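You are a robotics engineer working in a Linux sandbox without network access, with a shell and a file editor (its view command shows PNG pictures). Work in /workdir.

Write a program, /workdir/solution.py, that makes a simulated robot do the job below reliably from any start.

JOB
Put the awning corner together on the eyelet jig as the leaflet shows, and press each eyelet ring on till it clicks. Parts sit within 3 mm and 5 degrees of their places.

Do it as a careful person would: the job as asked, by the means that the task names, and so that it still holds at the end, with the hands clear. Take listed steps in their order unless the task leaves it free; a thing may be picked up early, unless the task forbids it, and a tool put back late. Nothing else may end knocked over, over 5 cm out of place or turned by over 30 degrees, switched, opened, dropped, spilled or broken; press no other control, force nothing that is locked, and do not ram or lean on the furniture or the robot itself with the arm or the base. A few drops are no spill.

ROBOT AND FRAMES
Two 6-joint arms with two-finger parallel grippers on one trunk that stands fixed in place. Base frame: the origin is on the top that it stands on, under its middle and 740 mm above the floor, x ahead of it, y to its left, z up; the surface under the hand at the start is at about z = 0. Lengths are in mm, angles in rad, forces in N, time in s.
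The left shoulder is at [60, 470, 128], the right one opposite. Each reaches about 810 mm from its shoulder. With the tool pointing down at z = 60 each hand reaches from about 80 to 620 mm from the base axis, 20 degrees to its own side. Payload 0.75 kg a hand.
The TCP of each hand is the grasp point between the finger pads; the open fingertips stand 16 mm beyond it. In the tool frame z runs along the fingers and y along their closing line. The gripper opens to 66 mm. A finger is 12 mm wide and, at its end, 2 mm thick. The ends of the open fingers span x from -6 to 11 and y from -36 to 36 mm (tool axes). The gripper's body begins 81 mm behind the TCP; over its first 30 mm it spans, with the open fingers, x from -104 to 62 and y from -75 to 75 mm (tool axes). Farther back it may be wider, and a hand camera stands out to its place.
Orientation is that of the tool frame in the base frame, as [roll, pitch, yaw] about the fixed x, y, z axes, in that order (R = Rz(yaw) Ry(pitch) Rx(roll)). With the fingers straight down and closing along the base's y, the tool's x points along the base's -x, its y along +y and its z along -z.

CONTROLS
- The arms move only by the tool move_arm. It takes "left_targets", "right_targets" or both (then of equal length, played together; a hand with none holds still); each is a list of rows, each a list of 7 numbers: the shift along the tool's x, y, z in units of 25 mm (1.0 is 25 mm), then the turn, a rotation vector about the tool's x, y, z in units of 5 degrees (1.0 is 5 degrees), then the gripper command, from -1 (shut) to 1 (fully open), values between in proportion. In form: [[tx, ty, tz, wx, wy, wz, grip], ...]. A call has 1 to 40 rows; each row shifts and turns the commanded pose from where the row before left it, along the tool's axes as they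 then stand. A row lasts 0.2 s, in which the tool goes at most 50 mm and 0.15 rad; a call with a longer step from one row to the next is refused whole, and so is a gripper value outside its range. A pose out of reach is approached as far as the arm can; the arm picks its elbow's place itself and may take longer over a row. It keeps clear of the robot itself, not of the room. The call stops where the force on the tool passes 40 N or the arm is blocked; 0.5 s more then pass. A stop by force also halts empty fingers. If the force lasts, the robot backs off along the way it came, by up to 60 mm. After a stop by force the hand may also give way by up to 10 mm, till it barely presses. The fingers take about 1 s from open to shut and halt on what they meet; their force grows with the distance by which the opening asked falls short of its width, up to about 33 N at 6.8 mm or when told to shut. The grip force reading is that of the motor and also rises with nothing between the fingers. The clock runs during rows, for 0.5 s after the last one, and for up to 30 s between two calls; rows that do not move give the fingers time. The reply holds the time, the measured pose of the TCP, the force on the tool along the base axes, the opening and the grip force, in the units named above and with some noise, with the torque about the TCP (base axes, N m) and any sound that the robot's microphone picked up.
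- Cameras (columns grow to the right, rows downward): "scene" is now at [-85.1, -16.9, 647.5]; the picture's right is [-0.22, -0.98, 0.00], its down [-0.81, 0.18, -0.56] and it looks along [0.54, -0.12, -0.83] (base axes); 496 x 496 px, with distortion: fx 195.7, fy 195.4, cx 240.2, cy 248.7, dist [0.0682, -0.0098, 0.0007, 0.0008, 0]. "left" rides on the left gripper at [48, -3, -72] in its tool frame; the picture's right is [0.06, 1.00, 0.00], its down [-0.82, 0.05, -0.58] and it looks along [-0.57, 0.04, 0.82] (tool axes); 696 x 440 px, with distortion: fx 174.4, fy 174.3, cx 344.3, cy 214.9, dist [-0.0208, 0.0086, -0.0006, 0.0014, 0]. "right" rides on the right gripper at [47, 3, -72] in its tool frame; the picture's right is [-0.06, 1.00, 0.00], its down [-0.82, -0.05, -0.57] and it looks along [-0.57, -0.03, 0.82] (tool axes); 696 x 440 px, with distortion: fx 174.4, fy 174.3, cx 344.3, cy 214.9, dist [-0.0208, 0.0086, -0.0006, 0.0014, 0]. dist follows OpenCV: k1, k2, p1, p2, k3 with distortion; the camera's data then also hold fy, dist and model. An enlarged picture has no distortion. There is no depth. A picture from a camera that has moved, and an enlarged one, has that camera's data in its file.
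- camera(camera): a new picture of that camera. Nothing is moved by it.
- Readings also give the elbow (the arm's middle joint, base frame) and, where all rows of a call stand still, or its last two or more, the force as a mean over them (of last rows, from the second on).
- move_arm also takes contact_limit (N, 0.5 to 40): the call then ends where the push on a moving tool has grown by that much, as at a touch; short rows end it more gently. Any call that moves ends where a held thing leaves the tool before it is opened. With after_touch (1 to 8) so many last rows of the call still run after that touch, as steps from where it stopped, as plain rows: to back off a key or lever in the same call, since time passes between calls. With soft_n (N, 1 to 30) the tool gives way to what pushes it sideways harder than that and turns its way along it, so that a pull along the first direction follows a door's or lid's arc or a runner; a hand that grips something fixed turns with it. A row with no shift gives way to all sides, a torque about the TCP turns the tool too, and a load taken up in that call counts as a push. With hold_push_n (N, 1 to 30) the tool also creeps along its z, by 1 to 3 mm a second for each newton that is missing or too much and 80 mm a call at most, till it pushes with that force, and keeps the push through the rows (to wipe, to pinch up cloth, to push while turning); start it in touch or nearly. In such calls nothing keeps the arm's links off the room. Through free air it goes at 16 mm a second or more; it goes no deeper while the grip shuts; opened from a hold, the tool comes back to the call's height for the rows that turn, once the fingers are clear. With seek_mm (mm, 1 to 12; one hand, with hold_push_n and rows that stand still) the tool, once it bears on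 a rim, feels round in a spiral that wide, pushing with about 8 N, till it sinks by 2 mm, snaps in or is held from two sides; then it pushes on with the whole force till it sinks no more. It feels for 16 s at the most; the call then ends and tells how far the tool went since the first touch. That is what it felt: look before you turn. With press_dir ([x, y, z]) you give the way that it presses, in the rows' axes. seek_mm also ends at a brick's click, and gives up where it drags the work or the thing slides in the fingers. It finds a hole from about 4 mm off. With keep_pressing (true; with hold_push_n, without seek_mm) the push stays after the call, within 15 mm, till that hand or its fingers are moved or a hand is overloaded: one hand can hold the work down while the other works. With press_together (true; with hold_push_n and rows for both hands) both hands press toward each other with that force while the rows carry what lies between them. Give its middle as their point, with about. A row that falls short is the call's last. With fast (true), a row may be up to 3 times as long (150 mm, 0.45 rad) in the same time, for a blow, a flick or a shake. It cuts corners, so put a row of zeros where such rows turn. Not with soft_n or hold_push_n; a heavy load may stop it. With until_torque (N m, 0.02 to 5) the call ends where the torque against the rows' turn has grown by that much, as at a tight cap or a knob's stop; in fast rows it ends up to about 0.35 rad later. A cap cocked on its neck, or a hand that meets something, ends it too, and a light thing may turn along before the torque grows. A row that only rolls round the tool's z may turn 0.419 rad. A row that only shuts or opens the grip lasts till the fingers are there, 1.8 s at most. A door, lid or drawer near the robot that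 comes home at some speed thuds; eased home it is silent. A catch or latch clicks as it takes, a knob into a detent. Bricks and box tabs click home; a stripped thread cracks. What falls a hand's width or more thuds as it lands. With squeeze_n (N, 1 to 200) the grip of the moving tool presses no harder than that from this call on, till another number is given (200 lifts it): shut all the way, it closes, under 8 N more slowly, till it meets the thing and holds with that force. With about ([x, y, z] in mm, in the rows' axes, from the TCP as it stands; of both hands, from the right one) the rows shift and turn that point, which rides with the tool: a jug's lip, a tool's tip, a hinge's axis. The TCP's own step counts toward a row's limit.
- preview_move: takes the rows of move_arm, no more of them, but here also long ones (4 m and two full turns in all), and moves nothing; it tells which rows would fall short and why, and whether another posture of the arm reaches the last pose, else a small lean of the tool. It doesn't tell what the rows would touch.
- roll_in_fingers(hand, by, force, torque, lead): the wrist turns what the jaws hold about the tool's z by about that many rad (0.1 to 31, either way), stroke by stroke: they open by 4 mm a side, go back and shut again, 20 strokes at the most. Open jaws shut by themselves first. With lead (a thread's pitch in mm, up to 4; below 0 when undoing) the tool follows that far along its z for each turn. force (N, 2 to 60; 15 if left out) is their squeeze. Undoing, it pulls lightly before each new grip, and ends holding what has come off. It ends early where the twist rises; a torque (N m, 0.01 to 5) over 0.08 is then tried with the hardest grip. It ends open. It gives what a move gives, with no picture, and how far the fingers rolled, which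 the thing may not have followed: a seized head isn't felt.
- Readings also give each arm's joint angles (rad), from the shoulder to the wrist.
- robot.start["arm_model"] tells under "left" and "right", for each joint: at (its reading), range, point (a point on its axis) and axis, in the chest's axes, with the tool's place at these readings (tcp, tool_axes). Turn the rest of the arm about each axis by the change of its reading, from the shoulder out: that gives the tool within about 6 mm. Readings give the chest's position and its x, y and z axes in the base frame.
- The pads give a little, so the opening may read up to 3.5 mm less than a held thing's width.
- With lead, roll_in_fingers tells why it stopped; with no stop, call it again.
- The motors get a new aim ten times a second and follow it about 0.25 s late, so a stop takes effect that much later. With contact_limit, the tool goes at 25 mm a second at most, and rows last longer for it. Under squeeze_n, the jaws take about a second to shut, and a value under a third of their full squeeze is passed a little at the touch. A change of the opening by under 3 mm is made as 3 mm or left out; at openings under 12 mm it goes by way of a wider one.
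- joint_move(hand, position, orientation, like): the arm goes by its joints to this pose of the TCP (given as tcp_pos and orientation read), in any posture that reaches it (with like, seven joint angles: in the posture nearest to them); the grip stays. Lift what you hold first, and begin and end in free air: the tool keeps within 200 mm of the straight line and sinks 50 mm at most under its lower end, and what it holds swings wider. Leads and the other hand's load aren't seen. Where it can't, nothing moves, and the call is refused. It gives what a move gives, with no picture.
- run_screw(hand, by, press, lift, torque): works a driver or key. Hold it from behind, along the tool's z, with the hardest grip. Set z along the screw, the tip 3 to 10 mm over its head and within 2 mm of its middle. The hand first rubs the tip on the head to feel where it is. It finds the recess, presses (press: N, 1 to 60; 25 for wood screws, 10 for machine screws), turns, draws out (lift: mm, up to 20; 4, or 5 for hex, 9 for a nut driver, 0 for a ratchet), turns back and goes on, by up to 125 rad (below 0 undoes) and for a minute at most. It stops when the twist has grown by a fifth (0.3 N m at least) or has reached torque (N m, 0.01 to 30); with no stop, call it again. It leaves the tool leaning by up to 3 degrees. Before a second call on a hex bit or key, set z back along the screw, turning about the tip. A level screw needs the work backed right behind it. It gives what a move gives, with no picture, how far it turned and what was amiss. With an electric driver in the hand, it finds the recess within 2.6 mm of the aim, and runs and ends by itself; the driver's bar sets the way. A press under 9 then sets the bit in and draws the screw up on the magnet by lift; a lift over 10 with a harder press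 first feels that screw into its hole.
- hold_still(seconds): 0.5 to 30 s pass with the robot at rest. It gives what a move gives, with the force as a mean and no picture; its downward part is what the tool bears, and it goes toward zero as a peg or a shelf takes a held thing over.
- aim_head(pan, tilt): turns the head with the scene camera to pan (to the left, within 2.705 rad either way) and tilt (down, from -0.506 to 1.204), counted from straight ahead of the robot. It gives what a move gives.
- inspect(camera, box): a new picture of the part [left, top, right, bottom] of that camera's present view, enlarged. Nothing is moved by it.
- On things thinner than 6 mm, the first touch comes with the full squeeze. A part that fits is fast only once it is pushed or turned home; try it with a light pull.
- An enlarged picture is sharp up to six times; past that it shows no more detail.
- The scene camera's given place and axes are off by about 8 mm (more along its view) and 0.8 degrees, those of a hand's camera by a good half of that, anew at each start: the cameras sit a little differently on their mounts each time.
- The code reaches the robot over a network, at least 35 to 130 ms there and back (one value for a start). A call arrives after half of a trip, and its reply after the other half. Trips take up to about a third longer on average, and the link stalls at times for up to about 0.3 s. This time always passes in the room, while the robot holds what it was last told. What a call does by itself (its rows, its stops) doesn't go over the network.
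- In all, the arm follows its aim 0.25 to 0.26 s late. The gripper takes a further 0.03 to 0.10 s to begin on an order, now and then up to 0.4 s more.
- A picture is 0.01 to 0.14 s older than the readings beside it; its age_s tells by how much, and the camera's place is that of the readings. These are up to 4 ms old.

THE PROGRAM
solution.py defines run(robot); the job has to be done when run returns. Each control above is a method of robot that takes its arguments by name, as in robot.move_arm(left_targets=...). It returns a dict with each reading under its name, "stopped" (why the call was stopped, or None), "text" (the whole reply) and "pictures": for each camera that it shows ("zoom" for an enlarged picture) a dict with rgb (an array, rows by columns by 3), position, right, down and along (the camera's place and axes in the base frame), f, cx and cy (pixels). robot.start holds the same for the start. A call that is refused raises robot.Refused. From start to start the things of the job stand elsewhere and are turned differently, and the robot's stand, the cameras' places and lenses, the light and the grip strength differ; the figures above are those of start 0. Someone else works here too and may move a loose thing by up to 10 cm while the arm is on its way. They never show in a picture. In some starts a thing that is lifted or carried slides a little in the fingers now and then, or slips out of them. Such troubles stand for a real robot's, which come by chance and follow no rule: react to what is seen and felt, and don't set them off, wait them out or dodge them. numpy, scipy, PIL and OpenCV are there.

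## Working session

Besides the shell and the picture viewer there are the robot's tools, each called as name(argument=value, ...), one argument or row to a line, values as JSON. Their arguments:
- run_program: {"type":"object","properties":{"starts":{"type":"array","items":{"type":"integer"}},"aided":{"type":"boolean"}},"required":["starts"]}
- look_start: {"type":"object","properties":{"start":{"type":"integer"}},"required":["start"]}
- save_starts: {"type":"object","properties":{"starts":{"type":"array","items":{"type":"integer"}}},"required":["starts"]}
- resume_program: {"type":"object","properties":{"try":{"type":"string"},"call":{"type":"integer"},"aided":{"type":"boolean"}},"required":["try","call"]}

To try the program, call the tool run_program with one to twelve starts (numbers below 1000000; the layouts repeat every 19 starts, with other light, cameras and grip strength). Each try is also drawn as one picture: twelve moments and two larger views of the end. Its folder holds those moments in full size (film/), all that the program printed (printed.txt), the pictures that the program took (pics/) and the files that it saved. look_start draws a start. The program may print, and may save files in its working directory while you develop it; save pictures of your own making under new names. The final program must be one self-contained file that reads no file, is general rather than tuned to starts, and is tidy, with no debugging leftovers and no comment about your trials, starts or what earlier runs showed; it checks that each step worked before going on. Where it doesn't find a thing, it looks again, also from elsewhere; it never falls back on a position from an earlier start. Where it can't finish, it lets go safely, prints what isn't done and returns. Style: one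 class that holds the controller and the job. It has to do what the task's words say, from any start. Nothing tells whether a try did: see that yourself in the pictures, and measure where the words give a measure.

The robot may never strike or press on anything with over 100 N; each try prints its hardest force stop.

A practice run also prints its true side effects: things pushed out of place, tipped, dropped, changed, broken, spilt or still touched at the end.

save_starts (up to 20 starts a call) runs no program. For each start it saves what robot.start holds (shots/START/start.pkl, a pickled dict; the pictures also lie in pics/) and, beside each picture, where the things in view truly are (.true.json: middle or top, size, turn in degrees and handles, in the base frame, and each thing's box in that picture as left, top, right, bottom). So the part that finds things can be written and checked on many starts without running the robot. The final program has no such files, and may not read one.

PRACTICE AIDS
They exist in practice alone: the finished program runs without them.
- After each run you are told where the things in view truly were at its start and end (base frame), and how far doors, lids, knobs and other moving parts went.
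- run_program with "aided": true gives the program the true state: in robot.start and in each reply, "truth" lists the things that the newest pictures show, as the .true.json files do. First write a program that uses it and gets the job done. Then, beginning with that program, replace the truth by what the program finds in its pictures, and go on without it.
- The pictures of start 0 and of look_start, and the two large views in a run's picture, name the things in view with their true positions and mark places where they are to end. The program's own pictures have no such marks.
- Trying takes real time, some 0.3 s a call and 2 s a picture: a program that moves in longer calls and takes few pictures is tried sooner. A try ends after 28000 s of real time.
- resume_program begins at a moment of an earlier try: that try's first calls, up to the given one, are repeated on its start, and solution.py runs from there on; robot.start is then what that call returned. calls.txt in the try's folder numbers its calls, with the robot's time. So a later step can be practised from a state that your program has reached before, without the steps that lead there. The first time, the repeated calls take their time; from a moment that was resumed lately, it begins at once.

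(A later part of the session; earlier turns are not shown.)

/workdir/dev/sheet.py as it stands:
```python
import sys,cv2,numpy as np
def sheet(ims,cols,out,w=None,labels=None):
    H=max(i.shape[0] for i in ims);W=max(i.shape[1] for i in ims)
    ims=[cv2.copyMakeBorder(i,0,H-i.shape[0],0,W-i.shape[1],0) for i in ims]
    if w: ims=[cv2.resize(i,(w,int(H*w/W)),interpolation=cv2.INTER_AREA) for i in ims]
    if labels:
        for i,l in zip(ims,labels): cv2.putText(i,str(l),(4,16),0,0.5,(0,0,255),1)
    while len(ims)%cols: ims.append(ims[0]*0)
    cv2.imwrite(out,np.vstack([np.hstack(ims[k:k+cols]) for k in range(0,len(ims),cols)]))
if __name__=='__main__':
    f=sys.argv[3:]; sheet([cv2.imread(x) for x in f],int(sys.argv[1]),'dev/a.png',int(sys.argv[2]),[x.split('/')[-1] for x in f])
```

run_program(
  starts=[68,69,70,71,72,73,74,75,76,77,78,79],
)

```text
start 68: the program ran to its end; ended at 354 s after 223 calls; force stops 0; side effects: none; picture: runs/026_start68/film.png
truly, at the start (base frame, mm): canvas corner patch middle [370.0, 267.0, 16.0], turned -76.0 degrees; leather wear strip middle [387.0, -376.0, 16.0], turned -75.0 degrees; eyelet barrel middle [130.0, 41.0, 9.0], turned -48.0 degrees; eyelet barrel middle [428.0, 94.0, 9.0], turned 42.0 degrees; eyelet barrel middle [339.0, 125.0, 9.0], turned 6.0 degrees; eyelet ring middle [273.0, -221.0, 4.0], turned -114.0 degrees; eyelet ring middle [171.0, -65.0, 4.0], turned -159.0 degrees; eyelet ring middle [478.0, -214.0, 4.0], turned -103.0 degrees; batten rest middle [371.0, 266.0, 7.0], turned -76.0 degrees; leaflet middle [590.0, 75.0, 133.0], turned -88.0 degrees; batten rest middle [389.0, -377.0, 7.0], turned -75.0 degrees
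truly, at the end (base frame, mm): canvas corner patch middle [317.0, -50.0, 34.0], turned -90.0 degrees; leather wear strip middle [317.0, -50.0, 37.0], turned -90.0 degrees; eyelet barrel middle [262.0, -105.0, 39.0], turned -43.0 degrees; eyelet barrel middle [372.0, 5.0, 39.0], turned -14.0 degrees; eyelet barrel middle [262.0, 5.0, 39.0], turned -19.0 degrees; eyelet ring middle [262.0, -105.0, 43.0], turned -103.0 degrees; eyelet ring middle [262.0, 5.0, 43.0], turned -130.0 degrees; eyelet ring middle [372.0, 5.0, 43.0], turned -46.0 degrees; batten rest middle [389.0, -377.0, 7.0], turned -75.0 degrees; batten rest middle [371.0, 267.0, 7.0], turned -76.0 degrees
[223] The awning corner is together.
[223] cpu 16

start 69: the program ran to its end; ended at 359 s after 217 calls; force stops 0; side effects: none; picture: runs/026_start69/film.png
truly, at the start (base frame, mm): canvas corner patch middle [349.0, 213.0, 16.0], turned -92.0 degrees; leather wear strip middle [269.0, -456.0, 16.0], turned -87.0 degrees; eyelet barrel middle [389.0, 58.0, 9.0], turned -51.0 degrees; eyelet barrel middle [204.0, 153.0, 9.0], turned 140.0 degrees; eyelet barrel middle [410.0, -26.0, 9.0], turned -178.0 degrees; eyelet ring middle [138.0, -263.0, 4.0], turned 105.0 degrees; eyelet ring middle [401.0, -113.0, 4.0], turned -41.0 degrees; eyelet ring middle [298.0, -268.0, 4.0], turned 93.0 degrees; batten rest middle [350.0, 211.0, 7.0], turned -92.0 degrees; leaflet middle [549.0, -152.0, 133.0], turned -90.0 degrees; batten rest middle [271.0, -457.0, 7.0], turned -87.0 degrees
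truly, at the end (base frame, mm): canvas corner patch middle [268.0, -100.0, 34.0], turned -91.0 degrees; leather wear strip middle [267.0, -100.0, 37.0], turned -91.0 degrees; eyelet barrel middle [322.0, -45.0, 38.0], turned -110.0 degrees; eyelet barrel middle [212.0, -45.0, 38.0], turned 128.0 degrees; eyelet barrel middle [212.0, -155.0, 38.0], turned -125.0 degrees; eyelet ring middle [212.0, -45.0, 43.0], turned 105.0 degrees; eyelet ring middle [322.0, -45.0, 43.0], turned -166.0 degrees; eyelet ring middle [212.0, -155.0, 43.0], turned 115.0 degrees; batten rest middle [271.0, -458.0, 7.0], turned -87.0 degrees; batten rest middle [350.0, 212.0, 7.0], turned -92.0 degrees
[217] The awning corner is together.
[217] cpu 16

start 70: the program ran to its end; ended at 406 s after 248 calls; force stops 0; side effects: none; picture: runs/026_start70/film.png
truly, at the start (base frame, mm): canvas corner patch middle [385.0, 295.0, 16.0], turned -112.0 degrees; leather wear strip middle [292.0, -406.0, 16.0], turned -115.0 degrees; eyelet barrel middle [471.0, 9.0, 9.0], turned 90.0 degrees; eyelet barrel middle [326.0, 105.0, 9.0], turned -6.0 degrees; eyelet barrel middle [145.0, 12.0, 9.0], turned -9.0 degrees; eyelet ring middle [279.0, -248.0, 4.0], turned -85.0 degrees; eyelet ring middle [449.0, -201.0, 4.0], turned 122.0 degrees; eyelet ring middle [448.0, 127.0, 4.0], turned 80.0 degrees; batten rest middle [385.0, 293.0, 7.0], turned -112.0 degrees; leaflet middle [611.0, -50.0, 133.0], turned -90.0 degrees; batten rest middle [293.0, -408.0, 7.0], turned -115.0 degrees
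truly, at the end (base frame, mm): canvas corner patch middle [318.0, -49.0, 34.0], turned -90.0 degrees; leather wear strip middle [318.0, -50.0, 37.0], turned -90.0 degrees; eyelet barrel middle [372.0, 5.0, 39.0], turned 32.0 degrees; eyelet barrel middle [262.0, 5.0, 39.0], turned -22.0 degrees; eyelet barrel middle [262.0, -105.0, 39.0], turned -45.0 degrees; eyelet ring middle [262.0, -105.0, 43.0], turned -72.0 degrees; eyelet ring middle [262.0, 5.0, 43.0], turned 38.0 degrees; eyelet ring middle [372.0, 5.0, 43.0], turned 28.0 degrees; batten rest middle [292.0, -410.0, 7.0], turned -115.0 degrees; batten rest middle [385.0, 293.0, 7.0], turned -112.0 degrees
[129] Setback: the right arm was stopped.
[191] Setback: the right arm was stopped.
[248] The awning corner is together.
[248] cpu 18

start 71: the program ran to its end; ended at 335 s after 201 calls; force stops 0; side effects: none; picture: runs/026_start71/film.png
truly, at the start (base frame, mm): canvas corner patch middle [274.0, 315.0, 16.0], turned -109.0 degrees; leather wear strip middle [259.0, -354.0, 16.0], turned -54.0 degrees; eyelet barrel middle [138.0, 141.0, 9.0], turned -175.0 degrees; eyelet barrel middle [259.0, 129.0, 9.0], turned -164.0 degrees; eyelet barrel middle [3.0, 152.0, 9.0], turned 6.0 degrees; eyelet ring middle [366.0, -46.0, 4.0], turned -16.0 degrees; eyelet ring middle [337.0, 121.0, 4.0], turned 69.0 degrees; eyelet ring middle [311.0, -187.0, 4.0], turned 36.0 degrees; batten rest middle [261.0, -354.0, 7.0], turned -54.0 degrees; batten rest middle [275.0, 313.0, 7.0], turned -109.0 degrees
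truly, at the end (base frame, mm): canvas corner patch middle [218.0, 0.0, 34.0], turned -90.0 degrees; leather wear strip middle [217.0, 0.0, 37.0], turned -90.0 degrees; eyelet barrel middle [162.0, 55.0, 39.0], turned -179.0 degrees; eyelet barrel middle [272.0, 55.0, 39.0], turned -137.0 degrees; eyelet barrel middle [162.0, -55.0, 39.0], turned 112.0 degrees; eyelet ring middle [162.0, 55.0, 43.0], turned -119.0 degrees; eyelet ring middle [272.0, 55.0, 43.0], turned 104.0 degrees; eyelet ring middle [162.0, -55.0, 43.0], turned 52.0 degrees; batten rest middle [261.0, -355.0, 7.0], turned -54.0 degrees; batten rest middle [275.0, 313.0, 7.0], turned -109.0 degrees
[201] The awning corner is together.
[201] cpu 16

start 72: the program ran to its end; ended at 331 s after 213 calls; force stops 0; side effects: none; picture: runs/026_start72/film.png
truly, at the start (base frame, mm): canvas corner patch middle [381.0, 203.0, 16.0], turned -78.0 degrees; leather wear strip middle [435.0, -411.0, 16.0], turned -93.0 degrees; eyelet barrel middle [240.0, 123.0, 9.0], turned 100.0 degrees; eyelet barrel middle [155.0, -57.0, 9.0], turned -81.0 degrees; eyelet barrel middle [336.0, 47.0, 9.0], turned -101.0 degrees; eyelet ring middle [456.0, -277.0, 4.0], turned 78.0 degrees; eyelet ring middle [192.0, -285.0, 4.0], turned 25.0 degrees; eyelet ring middle [469.0, -170.0, 4.0], turned 15.0 degrees; batten rest middle [382.0, 202.0, 7.0], turned -78.0 degrees; leaflet middle [611.0, -100.0, 133.0], turned -90.0 degrees; batten rest middle [436.0, -413.0, 7.0], turned -93.0 degrees
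truly, at the end (base frame, mm): canvas corner patch middle [317.0, -99.0, 34.0], turned -90.0 degrees; leather wear strip middle [316.0, -100.0, 37.0], turned -90.0 degrees; eyelet barrel middle [261.0, -45.0, 39.0], turned 86.0 degrees; eyelet barrel middle [262.0, -155.0, 39.0], turned -104.0 degrees; eyelet barrel middle [372.0, -45.0, 39.0], turned -111.0 degrees; eyelet ring middle [261.0, -45.0, 43.0], turned 139.0 degrees; eyelet ring middle [262.0, -155.0, 43.0], turned 30.0 degrees; eyelet ring middle [372.0, -45.0, 43.0], turned 69.0 degrees; batten rest middle [436.0, -413.0, 7.0], turned -93.0 degrees; batten rest middle [382.0, 203.0, 7.0], turned -78.0 degrees
[213] The awning corner is together.
[213] cpu 16

start 73: the program ran to its end; ended at 349 s after 215 calls; force stops 0; side effects: none; picture: runs/026_start73/film.png
truly, at the start (base frame, mm): canvas corner patch middle [236.0, 259.0, 16.0], turned -108.0 degrees; leather wear strip middle [312.0, -445.0, 16.0], turned -84.0 degrees; eyelet barrel middle [413.0, -235.0, 9.0], turned 168.0 degrees; eyelet barrel middle [382.0, 93.0, 9.0], turned 151.0 degrees; eyelet barrel middle [244.0, 79.0, 9.0], turned -34.0 degrees; eyelet ring middle [416.0, -116.0, 4.0], turned -40.0 degrees; eyelet ring middle [24.0, -169.0, 4.0], turned -72.0 degrees; eyelet ring middle [340.0, -261.0, 4.0], turned -177.0 degrees; leaflet middle [561.0, -100.0, 133.0], turned -90.0 degrees; batten rest middle [314.0, -446.0, 7.0], turned -84.0 degrees; batten rest middle [237.0, 257.0, 7.0], turned -108.0 degrees
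truly, at the end (base frame, mm): canvas corner patch middle [268.0, -101.0, 34.0], turned -90.0 degrees; leather wear strip middle [268.0, -101.0, 37.0], turned -90.0 degrees; eyelet barrel middle [212.0, -155.0, 39.0], turned -136.0 degrees; eyelet barrel middle [323.0, -45.0, 39.0], turned 154.0 degrees; eyelet barrel middle [212.0, -45.0, 39.0], turned -49.0 degrees; eyelet ring middle [323.0, -45.0, 43.0], turned -163.0 degrees; eyelet ring middle [212.0, -45.0, 43.0], turned -34.0 degrees; eyelet ring middle [212.0, -155.0, 43.0], turned -151.0 degrees; batten rest middle [313.0, -447.0, 7.0], turned -84.0 degrees; batten rest middle [236.0, 257.0, 7.0], turned -108.0 degrees
[215] The awning corner is together.
[215] cpu 16

start 74: the program ran to its end; ended at 409 s after 243 calls; force stops 0; side effects: none; picture: runs/026_start74/film.png
truly, at the start (base frame, mm): canvas corner patch middle [404.0, 238.0, 16.0], turned -88.0 degrees; leather wear strip middle [295.0, -460.0, 16.0], turned -77.0 degrees; eyelet barrel middle [82.0, -64.0, 9.0], turned -103.0 degrees; eyelet barrel middle [209.0, 122.0, 9.0], turned -117.0 degrees; eyelet barrel middle [312.0, 63.0, 9.0], turned 70.0 degrees; eyelet ring middle [148.0, -299.0, 4.0], turned 45.0 degrees; eyelet ring middle [370.0, -270.0, 4.0], turned 114.0 degrees; eyelet ring middle [405.0, -181.0, 4.0], turned 177.0 degrees; leaflet middle [566.0, -118.0, 133.0], turned -91.0 degrees; batten rest middle [405.0, 236.0, 7.0], turned -88.0 degrees; batten rest middle [297.0, -461.0, 7.0], turned -77.0 degrees
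truly, at the end (base frame, mm): canvas corner patch middle [267.0, -99.0, 34.0], turned -90.0 degrees; leather wear strip middle [267.0, -101.0, 37.0], turned -90.0 degrees; eyelet barrel middle [212.0, -155.0, 39.0], turned -6.0 degrees; eyelet barrel middle [212.0, -45.0, 39.0], turned -124.0 degrees; eyelet barrel middle [322.0, -45.0, 39.0], turned 73.0 degrees; eyelet ring middle [212.0, -155.0, 43.0], turned 83.0 degrees; eyelet ring middle [212.0, -45.0, 43.0], turned 116.0 degrees; eyelet ring middle [322.0, -45.0, 43.0], turned 65.0 degrees; batten rest middle [297.0, -462.0, 7.0], turned -77.0 degrees; batten rest middle [407.0, 236.0, 7.0], turned -88.0 degrees
[85] Setback: the right arm was stopped.
[93] hunt barrel
[122] Setback: the canvas has shifted in the fingers.
[243] The awning corner is together.
[243] cpu 31

start 75: the program ran to its end; ended at 379 s after 223 calls; force stops 0; side effects: none; picture: runs/026_start75/film.png
truly, at the start (base frame, mm): canvas corner patch middle [201.0, 216.0, 16.0], turned -65.0 degrees; leather wear strip middle [339.0, -457.0, 16.0], turned -96.0 degrees; eyelet barrel middle [382.0, 105.0, 9.0], turned 130.0 degrees; eyelet barrel middle [77.0, -73.0, 9.0], turned -79.0 degrees; eyelet barrel middle [389.0, -80.0, 9.0], turned -123.0 degrees; eyelet ring middle [89.0, -232.0, 4.0], turned 17.0 degrees; eyelet ring middle [394.0, -209.0, 4.0], turned -122.0 degrees; eyelet ring middle [257.0, -243.0, 4.0], turned 105.0 degrees; leaflet middle [560.0, -21.0, 133.0], turned -88.0 degrees; batten rest middle [203.0, 215.0, 7.0], turned -65.0 degrees; batten rest middle [341.0, -459.0, 7.0], turned -96.0 degrees
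truly, at the end (base frame, mm): canvas corner patch middle [266.0, -100.0, 34.0], turned -89.0 degrees; leather wear strip middle [266.0, -100.0, 37.0], turned -89.0 degrees; eyelet barrel middle [321.0, -45.0, 39.0], turned 127.0 degrees; eyelet barrel middle [211.0, -45.0, 39.0], turned -121.0 degrees; eyelet barrel middle [213.0, -155.0, 39.0], turned 111.0 degrees; eyelet ring middle [211.0, -45.0, 43.0], turned 2.0 degrees; eyelet ring middle [321.0, -45.0, 43.0], turned 128.0 degrees; eyelet ring middle [213.0, -155.0, 43.0], turned 116.0 degrees; batten rest middle [341.0, -459.0, 7.0], turned -96.0 degrees; batten rest middle [203.0, 216.0, 7.0], turned -66.0 degrees
[30] Setback: the barrel is not where it was.
[223] The awning corner is together.
[223] cpu 18

start 76: the program ran to its end; ended at 334 s after 206 calls; force stops 0; side effects: none; picture: runs/026_start76/film.png
truly, at the start (base frame, mm): canvas corner patch middle [412.0, 246.0, 16.0], turned -100.0 degrees; leather wear strip middle [358.0, -451.0, 16.0], turned -113.0 degrees; eyelet barrel middle [187.0, 42.0, 9.0], turned -84.0 degrees; eyelet barrel middle [442.0, -221.0, 9.0], turned -40.0 degrees; eyelet barrel middle [150.0, 110.0, 9.0], turned 86.0 degrees; eyelet ring middle [315.0, -279.0, 4.0], turned 66.0 degrees; eyelet ring middle [434.0, 103.0, 4.0], turned -65.0 degrees; eyelet ring middle [155.0, -297.0, 4.0], turned 30.0 degrees; batten rest middle [413.0, 244.0, 7.0], turned -100.0 degrees; leaflet middle [611.0, -100.0, 133.0], turned -90.0 degrees; batten rest middle [359.0, -453.0, 7.0], turned -113.0 degrees
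truly, at the end (base frame, mm): canvas corner patch middle [319.0, -99.0, 34.0], turned -90.0 degrees; leather wear strip middle [318.0, -100.0, 37.0], turned -90.0 degrees; eyelet barrel middle [372.0, -44.0, 39.0], turned -105.0 degrees; eyelet barrel middle [262.0, -154.0, 39.0], turned -75.0 degrees; eyelet barrel middle [262.0, -45.0, 39.0], turned 83.0 degrees; eyelet ring middle [262.0, -154.0, 43.0], turned 86.0 degrees; eyelet ring middle [372.0, -44.0, 43.0], turned -76.0 degrees; eyelet ring middle [262.0, -45.0, 43.0], turned 20.0 degrees; batten rest middle [359.0, -453.0, 7.0], turned -113.0 degrees; batten rest middle [413.0, 244.0, 7.0], turned -100.0 degrees
[206] The awning corner is together.
[206] cpu 16

start 77: the program ran to its end; ended at 377 s after 231 calls; force stops 0; side effects: none; picture: runs/026_start77/film.png
truly, at the start (base frame, mm): canvas corner patch middle [254.0, 259.0, 16.0], turned -92.0 degrees; leather wear strip middle [490.0, -355.0, 16.0], turned -99.0 degrees; eyelet barrel middle [460.0, -60.0, 9.0], turned 17.0 degrees; eyelet barrel middle [327.0, 96.0, 9.0], turned -59.0 degrees; eyelet barrel middle [436.0, 27.0, 9.0], turned -164.0 degrees; eyelet ring middle [114.0, -33.0, 4.0], turned 27.0 degrees; eyelet ring middle [327.0, -363.0, 4.0], turned -45.0 degrees; eyelet ring middle [388.0, -212.0, 4.0], turned -173.0 degrees; batten rest middle [256.0, 257.0, 7.0], turned -92.0 degrees; leaflet middle [607.0, 24.0, 133.0], turned -91.0 degrees; batten rest middle [491.0, -357.0, 7.0], turned -99.0 degrees
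truly, at the end (base frame, mm): canvas corner patch middle [317.0, -49.0, 34.0], turned -90.0 degrees; leather wear strip middle [317.0, -49.0, 37.0], turned -90.0 degrees; eyelet barrel middle [262.0, -105.0, 38.0], turned 75.0 degrees; eyelet barrel middle [262.0, 6.0, 38.0], turned -78.0 degrees; eyelet barrel middle [372.0, 6.0, 38.0], turned 135.0 degrees; eyelet ring middle [262.0, 6.0, 43.0], turned -27.0 degrees; eyelet ring middle [262.0, -105.0, 43.0], turned -7.0 degrees; eyelet ring middle [372.0, 6.0, 43.0], turned -155.0 degrees; batten rest middle [255.0, 257.0, 7.0], turned -92.0 degrees; batten rest middle [490.0, -357.0, 7.0], turned -99.0 degrees
[127] Setback: the right arm was stopped.
[231] The awning corner is together.
[231] cpu 21

start 78: the program ran to its end; ended at 341 s after 209 calls; force stops 0; side effects: none; picture: runs/026_start78/film.png
truly, at the start (base frame, mm): canvas corner patch middle [283.0, 359.0, 16.0], turned -60.0 degrees; leather wear strip middle [308.0, -356.0, 16.0], turned -109.0 degrees; eyelet barrel middle [177.0, 143.0, 9.0], turned -128.0 degrees; eyelet barrel middle [356.0, 56.0, 9.0], turned -44.0 degrees; eyelet barrel middle [342.0, 148.0, 9.0], turned 34.0 degrees; eyelet ring middle [8.0, -112.0, 4.0], turned -72.0 degrees; eyelet ring middle [230.0, -198.0, 4.0], turned -114.0 degrees; eyelet ring middle [340.0, -167.0, 4.0], turned -42.0 degrees; leaflet middle [511.0, 0.0, 133.0], turned -90.0 degrees; batten rest middle [285.0, 358.0, 7.0], turned -60.0 degrees; batten rest middle [309.0, -358.0, 7.0], turned -109.0 degrees
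truly, at the end (base frame, mm): canvas corner patch middle [218.0, 0.0, 34.0], turned -90.0 degrees; leather wear strip middle [217.0, -1.0, 37.0], turned -90.0 degrees; eyelet barrel middle [162.0, 55.0, 39.0], turned -136.0 degrees; eyelet barrel middle [162.0, -55.0, 39.0], turned 53.0 degrees; eyelet barrel middle [272.0, 55.0, 39.0], turned 52.0 degrees; eyelet ring middle [272.0, 55.0, 43.0], turned -38.0 degrees; eyelet ring middle [162.0, -55.0, 43.0], turned -96.0 degrees; eyelet ring middle [162.0, 55.0, 43.0], turned -131.0 degrees; batten rest middle [284.0, 358.0, 7.0], turned -60.0 degrees; batten rest middle [309.0, -359.0, 7.0], turned -109.0 degrees
[209] The awning corner is together.
[209] cpu 17

start 79: the program ran to its end; ended at 341 s after 214 calls; force stops 0; side effects: none; picture: runs/026_start79/film.png
truly, at the start (base frame, mm): canvas corner patch middle [372.0, 265.0, 16.0], turned -90.0 degrees; leather wear strip middle [412.0, -350.0, 16.0], turned -82.0 degrees; eyelet barrel middle [207.0, 223.0, 9.0], turned 93.0 degrees; eyelet barrel middle [177.0, 2.0, 9.0], turned -39.0 degrees; eyelet barrel middle [222.0, 95.0, 9.0], turned 86.0 degrees; eyelet ring middle [160.0, -165.0, 4.0], turned -50.0 degrees; eyelet ring middle [150.0, -258.0, 4.0], turned 118.0 degrees; eyelet ring middle [273.0, -238.0, 4.0], turned -57.0 degrees; batten rest middle [373.0, 264.0, 7.0], turned -90.0 degrees; leaflet middle [577.0, -22.0, 133.0], turned -92.0 degrees; batten rest middle [414.0, -351.0, 7.0], turned -82.0 degrees
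truly, at the end (base frame, mm): canvas corner patch middle [318.0, -51.0, 34.0], turned -90.0 degrees; leather wear strip middle [318.0, -51.0, 37.0], turned -90.0 degrees; eyelet barrel middle [372.0, 5.0, 39.0], turned 97.0 degrees; eyelet barrel middle [262.0, -105.0, 39.0], turned -35.0 degrees; eyelet barrel middle [262.0, 5.0, 39.0], turned 84.0 degrees; eyelet ring middle [262.0, 5.0, 43.0], turned -55.0 degrees; eyelet ring middle [262.0, -105.0, 43.0], turned 109.0 degrees; eyelet ring middle [372.0, 5.0, 43.0], turned -48.0 degrees; batten rest middle [413.0, -352.0, 7.0], turned -82.0 degrees; batten rest middle [373.0, 264.0, 7.0], turned -90.0 degrees
[214] The awning corner is together.
[214] cpu 22
```

```bash
cd /workdir; for s in 70 74 77; do echo == $s; grep -n -B7 -A6 "PRINT Setback" runs/026_start$s/trace.txt | cut -c1-260; done
```

```text
== 70
91-[119 t196.0]   learn res [-0.06  0.04  0.05] [ 0.22 -0.15  0.09] dq [ 0.7  0.2 -0.1 -1.3  0.4  0.8] jig [258.13   4.74]
92-[119 t196.0] APPROACH leather right [ 262.85 -331.16   14.  ] yaw -24 lean [0. 0.] posture [  0.46  -0.88 288.23] crowd 0.0
93-[121 t199.9]  fit31 sight_part:leather share 0.90 n 144 at [ 264.21 -334.06   12.51] tilt [-0.07  0.33] yaw -24.68 d [ 1.35 -2.9  -1.49]
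94-[123 t202.3]  fit32 sight_part:leather share 0.77 n 122 at [ 263.96 -334.23   13.93] tilt [ 0.1 -0.5] yaw -24.73 d [-0.25 -0.17  1.43]
95-[124 t203.7]   settle 0 from [ 0.25 -0.11 -0.36] to [ 0.25 -0.11 -0.36] [ 0.09  0.09 -0.04] bias [-3. -1.  0.  2. -1. -1.]
96-[128 t209.3]   took right at [ 301.21 -352.35   29.7 ] tilt [-0.07  0.09] F [-1.0, -0.1, -3.7] gap 51.2 18.1 tips in part [40.88 -0.04 -4.87]
97-[129 t211.2]    TEXT move_arm ['stopped in row 5 (right hand): the held thing left the tool; the commanded pose is now the measured one'] send
98:[129 t211.2] PRINT Setback: the right arm was stopped.
99-[129 t211.2]   release right at [ 301.87 -294.52   57.92] tilt [0.13 0.32] F [-2.0, -0.8, -0.4] gap 22.8 0.0 part [ 263.64 -280.01   62.67]
100-[137 t219.9] SURVEY [258.13   4.74] [512, -266, 170] [('l', 267, -331, 14), ('r', 275, -246, 0), ('r', 446, -200, 0), ('r', 442, 129, 0)]
101-[137 t219.9] CHECKPOINT 137
102-[139 t225.1]  fit33 sight_jig share 0.85 n 215 at [257.88   4.64   0.07] tilt [-0.17 -0.2 ] yaw 0.47 d [-0.24 -0.1   0.07]
103-[139 t225.1]   learn res [-0.13 -0.06  0.06] [ 0.16 -0.13  0.07] dq [ 0.7  0.2 -0.2 -1.3  0.4  0.8] jig [258.09   4.61]
104-[139 t225.1] APPROACH leather right [ 266.8  -331.16   14.  ] yaw -28 lean [0. 0.] posture [  0.45  -0.94 289.3 ] crowd 0.0
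--
140-[181 t291.6] APPROACH ring right [ 446.36 -199.65    0.  ] yaw -1 lean [20. -0.] posture [  0.71  -0.73 424.11] crowd 0.2
141-[183 t296.2]  fit45 sight_part:ring share 1.00 n 100 at [ 446.97 -199.93   -0.6 ] tilt [-0.05  0.1 ] yaw 0.0 d [ 0.61 -0.28 -0.6 ]
142-[185 t297.8]  fit46 sight_part:ring share 0.81 n 81 at [ 446.71 -199.78   -0.05] tilt [-0.27 -0.03] yaw -0.0 d [-0.27  0.15  0.54]
143-[185 t297.8]  fit47 sight_part:ring180 share 0.70 n 70 at [ 447.03 -199.8    -1.98] tilt [-1.81  0.17] yaw 0.0 d [ 0.06  0.13 -1.38]
144-[186 t299.4]   settle 0 from [-0.6   0.51 -0.29] to [-0.6   0.51 -0.29] [ 0.04 -0.06  0.31] bias [-1. -1.  0. -0.  0.  1.]
145-[190 t305.4]   took right at [ 448.7  -199.7    25.05] tilt [19.43 -0.78] F [0.0, -0.7, -2.9] gap 42.7 33.2 tips in part [ 0.63 -0.02  3.64]
146-[191 t307.6]    TEXT move_arm ['stopped in row 5 (right hand): the held thing left the tool; the commanded pose is now the measured one'] send
147:[191 t307.6] PRINT Setback: the right arm was stopped.
148-[191 t307.6]   release right at [ 429.21 -142.12   66.88] tilt [18.06  4.07] F [-1.0, -0.9, -1.0] gap 0.0 24.4 part [ 428.53 -142.3    63.25]
149-[199 t316.5] SURVEY [258.09   4.61] [512, -266, 170] [('r', 440, -194, 0), ('r', 442, 127, 0)]
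150-[199 t316.5] CHECKPOINT 199
151-[199 t316.5] APPROACH ring right [ 440.32 -193.6     0.  ] yaw 168 lean [0. 0.] posture [  0.63   2.3  476.76] crowd 0.4
152-[201 t325.9]  fit48 sight_part:ring share 1.00 n 100 at [ 442.05 -195.68   -1.  ] tilt [-0.64 -0.52] yaw -0.0 d [ 1.73 -2.09 -1.  ]
153-[203 t327.6]  fit49 sight_part:ring share 0.95 n 95 at [ 441.91 -196.15   -0.59] tilt [-0.16 -0.41] yaw -0.0 d [-0.14 -0.46  0.41]
== 74
64-[79 t126.2]  fit22 fit_post share 0.79 n 44 at [ 210.79 -157.06   41.29] tilt [-0.04 -0.07] yaw -1.1 d [ 0.31 -0.47  0.09]
65-[81 t129.5]   settle 1 from [-0.03  1.24 -0.31] to [-0.53  0.6   1.51] [-0.24 -0.02  0.17] bias [ 0. -0. -1. -1.  1. -2.]
66-[82 t134.5] LOWER barrel short 6.47 side [ 0.04 -0.2 ] right at [ 210.79 -157.17   45.54] tilt [-1.97 -2.74] F [-1.9, -3.8, 16.2] gap 24.2 16.8
67-[83 t136.1]      press right at [ 210.79 -157.17   45.54] tilt [-1.97 -2.74] F [-0.5, 0.5, 14.8] gap 24.2 17.2
68-[84 t137.7]      press right at [ 210.8  -157.18   45.74] tilt [-1.97 -2.74] F [0.1, -0.1, 1.3] gap 24.2 17.0
69-[84 t137.7]   above seat 11.4
70-[85 t139.3]    TEXT move_arm ['stopped in row 3 (right hand): the held thing left the tool; the commanded pose is now the measured one'] send
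71:[85 t139.3] PRINT Setback: the right arm was stopped.
72-[85 t139.3]   release right at [ 220.32 -140.16   65.29] tilt [-1.94 -3.21] F [0.4, 0.4, 1.0] gap 0.0 13.7 part [ 220.36 -140.26   61.01]
73-[93 t147.8] SURVEY [213.39 -46.63] [470, -338, 100] [('c', 346, 294, 14), ('l', 231, -418, 14), ('r', 372, -272, 0), ('r', 402, -181, 0), ('r', 146, -300, 0)]
74-[93 t147.8] CHECKPOINT 93
75-[93 t147.8] PRINT hunt barrel
76-[95 t151.7]   bare? 2 True 0.97 0.75 n 60 score 0.53
77-[95 t151.7]  fit23 sight_part:barrel share 0.28 n 24 at [ 297.58 -197.23   -7.32] tilt [16.91 -4.43] yaw 0.0 d [ 77.26 -57.08  -7.32]
--
92-[111 t190.3]   settle 0 from [ 0.46  1.   -0.04] to [ 0.46  1.   -0.04] [ 0.02 -0.13  0.13] bias [-3. -3. -1. -2.  2. -1.]
93-[115 t195.6]   took left at [393.38 289.08  24.39] tilt [-0.26  0.13] F [0.2, 0.4, -2.0] gap 55.4 19.5 tips in part [41.76  0.07 -6.37]
94-[117 t200.2]  fit32 sight_held:canvas share 0.69 n 86 at [211.61 -47.17  60.46] tilt [-3.99  1.77] yaw -1.75 d [ 0.13  0.33 -5.33]
95-[117 t200.2]   held [41.46  0.12 -4.  ] change [ 0.12  0.32 -5.33] [-1.77 -4.07 -0.4 ]
96-[120 t204.2]   settle 2 from [-2.48 -1.75  1.09] to [-0.56 -0.09 -0.31] [-0.15  0.43  0.02] bias [-3. -2. -3. -2.  5. -1.]
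97-[121 t209.3] LOWER canvas short -1.01 side [0.13 1.28] left at [255.21 -46.37  35.37] tilt [-3.66  2.52] F [1.5, -2.7, 2.6] gap 55.4 19.1
98-[122 t209.3]  fit33 sight_held:canvas share 0.47 n 58 at [214.57 -45.51  41.27] tilt [ 4.23 -0.94] yaw -1.28 d [1.1  0.13 2.33]
99:[122 t209.3] PRINT Setback: the canvas has shifted in the fingers.
100-[122 t209.3] set down canvas [352. 288.  12.]
101-[124 t216.2]   release left at [394.44 288.45  11.  ] tilt [-3.89  1.35] F [-0.8, 1.3, 10.0] gap 55.4 19.7 part [352.96 287.55  14.73]
102-[130 t222.3] SURVEY [213.88 -46.76] [470, -338, 100] [('c', 350, 294, 14), ('l', 231, -422, 14), ('r', 372, -272, 0), ('r', 404, -181, 0), ('r', 146, -300, 0)]
103-[130 t222.3] CHECKPOINT 130
104-[132 t227.9]  fit34 sight_jig share 0.90 n 263 at [214.19 -47.25  -0.05] tilt [-0.02  0.02] yaw -1.1 d [ 0.32 -0.49 -0.05]
105-[132 t227.9]   learn res [ 0.03 -0.12 -0.03] [-0.    0.    0.06] dq [ 0.1 -0.  -0.   1.6 -2.  -1.8] jig [213.26 -47.02]
== 77
96-[118 t197.7]   learn res [-0.07  0.45  0.08] [ 0.15  0.12 -0.04] dq [-0.   0.3 -0.4 -1.8  1.5  2.8] jig [263.52   1.56]
97-[118 t197.7] APPROACH leather right [ 440.87 -295.66   14.  ] yaw -8 lean [0. 0.] posture [  0.38  -0.52 466.61] crowd 0.2
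98-[118 t197.7]   ROUTE [[302.0, 0.0, 85.0], [361.0, -221.0, 85.0], [361.0, -221.0, 85.0], [481.0, -301.0, 85.0]] straight 19.1 now 0.2 ends 0.0 0.2 cpu 0.04
99-[120 t201.9]  fit35 sight_part:leather share 0.90 n 144 at [ 442.29 -298.18   12.47] tilt [-0.51  0.35] yaw -9.58 d [ 1.42 -2.52 -1.53]
100-[122 t204.2]  fit36 sight_part:leather share 0.87 n 137 at [ 442.64 -298.17   14.17] tilt [-0.   -0.43] yaw -9.64 d [0.35 0.02 1.7 ]
101-[123 t205.5]   settle 0 from [ 0.38  1.23 -0.79] to [ 0.38  1.23 -0.79] [ 0.06 -0.19  0.04] bias [-0.  1. -1. -0. -3. -1.]
102-[127 t211.2]    TEXT move_arm ['stopped in row 5 (right hand): the held thing left the tool; the commanded pose is now the measured one'] send
103:[127 t211.2] PRINT Setback: the right arm was stopped.
104-[127 t211.2]   release right at [ 484.62 -304.7    27.49] tilt [-0.21 -0.36] F [0.5, -0.1, -3.4] gap 37.1 0.1 part [ 443.49 -297.63   33.29]
105-[135 t219.7] SURVEY [263.52   1.56] [504, -192, 234] [('l', 441, -296, 14), ('r', 325, -365, 0), ('r', 386, -216, 0), ('r', 114, -38, 0)]
106-[135 t219.7] CHECKPOINT 135
107-[137 t224.8]  fit37 sight_jig share 0.73 n 185 at [263.43   1.98   0.03] tilt [ 0.14 -0.16] yaw -0.63 d [-0.09  0.41  1.23]
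108-[137 t224.8]   learn res [-0.09  0.34  0.03] [ 0.13  0.12 -0.03] dq [-0.   0.3 -0.4 -1.8  1.5  2.8] jig [263.54   1.58]
109-[137 t224.8] APPROACH leather right [ 440.88 -295.65   14.  ] yaw -8 lean [0. 0.] posture [  0.38  -0.52 466.62] crowd 0.2
```

```bash
cd /workdir; sed -n 52,92p runs/026_start74/trace.txt | cut -c1-260; python3 dev/sheet.py 2 700 runs/026_start74/fit02{1,2,3,4}.jpg
```

```text
[63 t99.7]   release left at [322.76 -47.56  35.21] tilt [ 2.09 -3.16] F [0.5, -1.5, -0.1] gap 24.8 18.4 part [322.59 -47.39  34.34]
[67 t103.4]   bare? 1 False 0.54 0.95 n 69 score 1.35
[67 t103.4]  fit18 sight_part:barrel share 0.69 n 62 at [322.2  -46.66  33.63] tilt [0.72 0.41] yaw -5.05 d [-1.25  1.67  2.47]
[67 t103.4] CHECKPOINT 67
[67 t103.4] APPROACH barrel right [ 79.45 -66.49   0.  ] yaw -33 lean [0. 0.] posture [  1.52  -2.1  413.11] crowd 11.3
[68 t107.3]   ROUTE [[251.0, -471.0, 244.0], [285.0, -349.0, 165.0], [285.0, -349.0, 165.0], [79.0, -66.0, 85.0]] straight 107.3 now 11.3 ends 0.0 11.3 cpu 0.06
[70 t112.8]  fit19 sight_part:barrel share 1.00 n 100 at [ 81.52 -66.48   1.4 ] tilt [ 0.25 -0.22] yaw 0.0 d [2.07 0.01 1.4 ]
[72 t114.3]  fit20 sight_part:barrel share 1.00 n 100 at [ 81.71 -66.41   1.09] tilt [ 0.01 -0.16] yaw 0.0 d [ 0.19  0.07 -0.31]
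[73 t115.7]   settle 0 from [-0.2  -1.17  0.02] to [-0.2  -1.17  0.02] [-0.09 -0.07 -0.08] bias [-1. -1.  2. -0. -1. -0.]
[77 t121.4]   took right at [ 81.75 -66.18  27.06] tilt [-0.08  0.25] F [0.8, -0.1, -2.1] gap 24.6 18.6 tips in part [ 0.03 -0.03  5.59]
[79 t126.2]  fit21 sight_held:barrel share 0.84 n 47 at [ 226.19 -128.29   62.  ] tilt [-1.64 -3.05] yaw 96.95 d [0.21 0.16 1.31]
[79 t126.2]   held [0.11 0.03 4.28] change [ 0.13 -0.23  1.32] [-2.28 -2.81  0.  ]
[79 t126.2]  fit22 fit_post share 0.79 n 44 at [ 210.79 -157.06   41.29] tilt [-0.04 -0.07] yaw -1.1 d [ 0.31 -0.47  0.09]
[81 t129.5]   settle 1 from [-0.03  1.24 -0.31] to [-0.53  0.6   1.51] [-0.24 -0.02  0.17] bias [ 0. -0. -1. -1.  1. -2.]
[82 t134.5] LOWER barrel short 6.47 side [ 0.04 -0.2 ] right at [ 210.79 -157.17   45.54] tilt [-1.97 -2.74] F [-1.9, -3.8, 16.2] gap 24.2 16.8
[83 t136.1]      press right at [ 210.79 -157.17   45.54] tilt [-1.97 -2.74] F [-0.5, 0.5, 14.8] gap 24.2 17.2
[84 t137.7]      press right at [ 210.8  -157.18   45.74] tilt [-1.97 -2.74] F [0.1, -0.1, 1.3] gap 24.2 17.0
[84 t137.7]   above seat 11.4
[85 t139.3]    TEXT move_arm ['stopped in row 3 (right hand): the held thing left the tool; the commanded pose is now the measured one'] send
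[85 t139.3] PRINT Setback: the right arm was stopped.
[85 t139.3]   release right at [ 220.32 -140.16   65.29] tilt [-1.94 -3.21] F [0.4, 0.4, 1.0] gap 0.0 13.7 part [ 220.36 -140.26   61.01]
[93 t147.8] SURVEY [213.39 -46.63] [470, -338, 100] [('c', 346, 294, 14), ('l', 231, -418, 14), ('r', 372, -272, 0), ('r', 402, -181, 0), ('r', 146, -300, 0)]
[93 t147.8] CHECKPOINT 93
[93 t147.8] PRINT hunt barrel
[95 t151.7]   bare? 2 True 0.97 0.75 n 60 score 0.53
[95 t151.7]  fit23 sight_part:barrel share 0.28 n 24 at [ 297.58 -197.23   -7.32] tilt [16.91 -4.43] yaw 0.0 d [ 77.26 -57.08  -7.32]
[95 t151.7]  fit24 sight_part:barrel180 share 0.00 n 15 at [ 275.4  -143.51   16.09] tilt [4.14 1.75] yaw -0.06 d [55.09 -3.36 16.09]
[95 t151.7]  fit25 sight_part:barrel121 share 0.00 n 21 at [ 296.16 -111.09   26.33] tilt [-0.17 -1.14] yaw 50.94 d [75.85 29.06 26.33]
[101 t166.2] CLOSE SURVEY [('c', 346, 294, 14), ('l', 231, -418, 14), ('r', 372, -272, 0), ('r', 402, -181, 0), ('r', 146, -300, 0)]
[103 t169.3]   bare? 2 False 0.96 0.80 n 64 score 0.64
[103 t169.3]  fit26 sight_part:barrel share 0.81 n 81 at [ 211.22 -157.26   31.57] tilt [-1.73 -0.22] yaw -0.16 d [-0.06 -0.64 31.57]
[103 t169.3]  fit27 sight_part:barrel180 share 0.63 n 63 at [ 210.39 -157.77   18.32] tilt [3.01 1.76] yaw -0.05 d [-0.89 -1.15 18.32]
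[103 t169.3]  fit28 sight_part:barrel121 share 0.30 n 39 at [ 221.98 -159.2    -3.79] tilt [0.46 0.44] yaw -10.11 d [10.7  -2.59 -3.79]
[103 t169.3] HUNTED [('c', 346, 294, 14), ('l', 231, -418, 14), ('r', 372, -272, 0), ('r', 402, -181, 0), ('r', 146, -300, 0)]
[103 t169.3] CHECKPOINT 103
[106 t183.0]  fit29 sight_jig share 0.91 n 269 at [213.   -46.51   0.03] tilt [-0.23 -0.21] yaw -1.22 d [-0.39  0.13  0.03]
[106 t183.0]   learn res [-0.2   0.06  0.01] [ 0.16 -0.15 -0.08] dq [ 0.1  0.  -0.1  1.6 -1.9 -2. ] jig [213.88 -46.76]
[106 t183.0] APPROACH canvas left [345.92 293.62  14.  ] yaw 0 lean [0. 0.] posture [ -0.49   0.49 386.75] crowd 0.0
[108 t186.8]  fit30 sight_part:canvas share 0.82 n 134 at [352.02 287.74  11.02] tilt [-0.01  0.57] yaw 1.19 d [ 6.1  -5.88 -2.98]
[110 t188.9]  fit31 sight_part:canvas share 0.80 n 123 at [351.77 287.78  11.77] tilt [-0.07  0.35] yaw 1.1 d [-0.25  0.04  0.75]
[111 t190.3]   settle 0 from [ 0.46  1.   -0.04] to [ 0.46  1.   -0.04] [ 0.02 -0.13  0.13] bias [-3. -3. -1. -2.  2. -1.]
```

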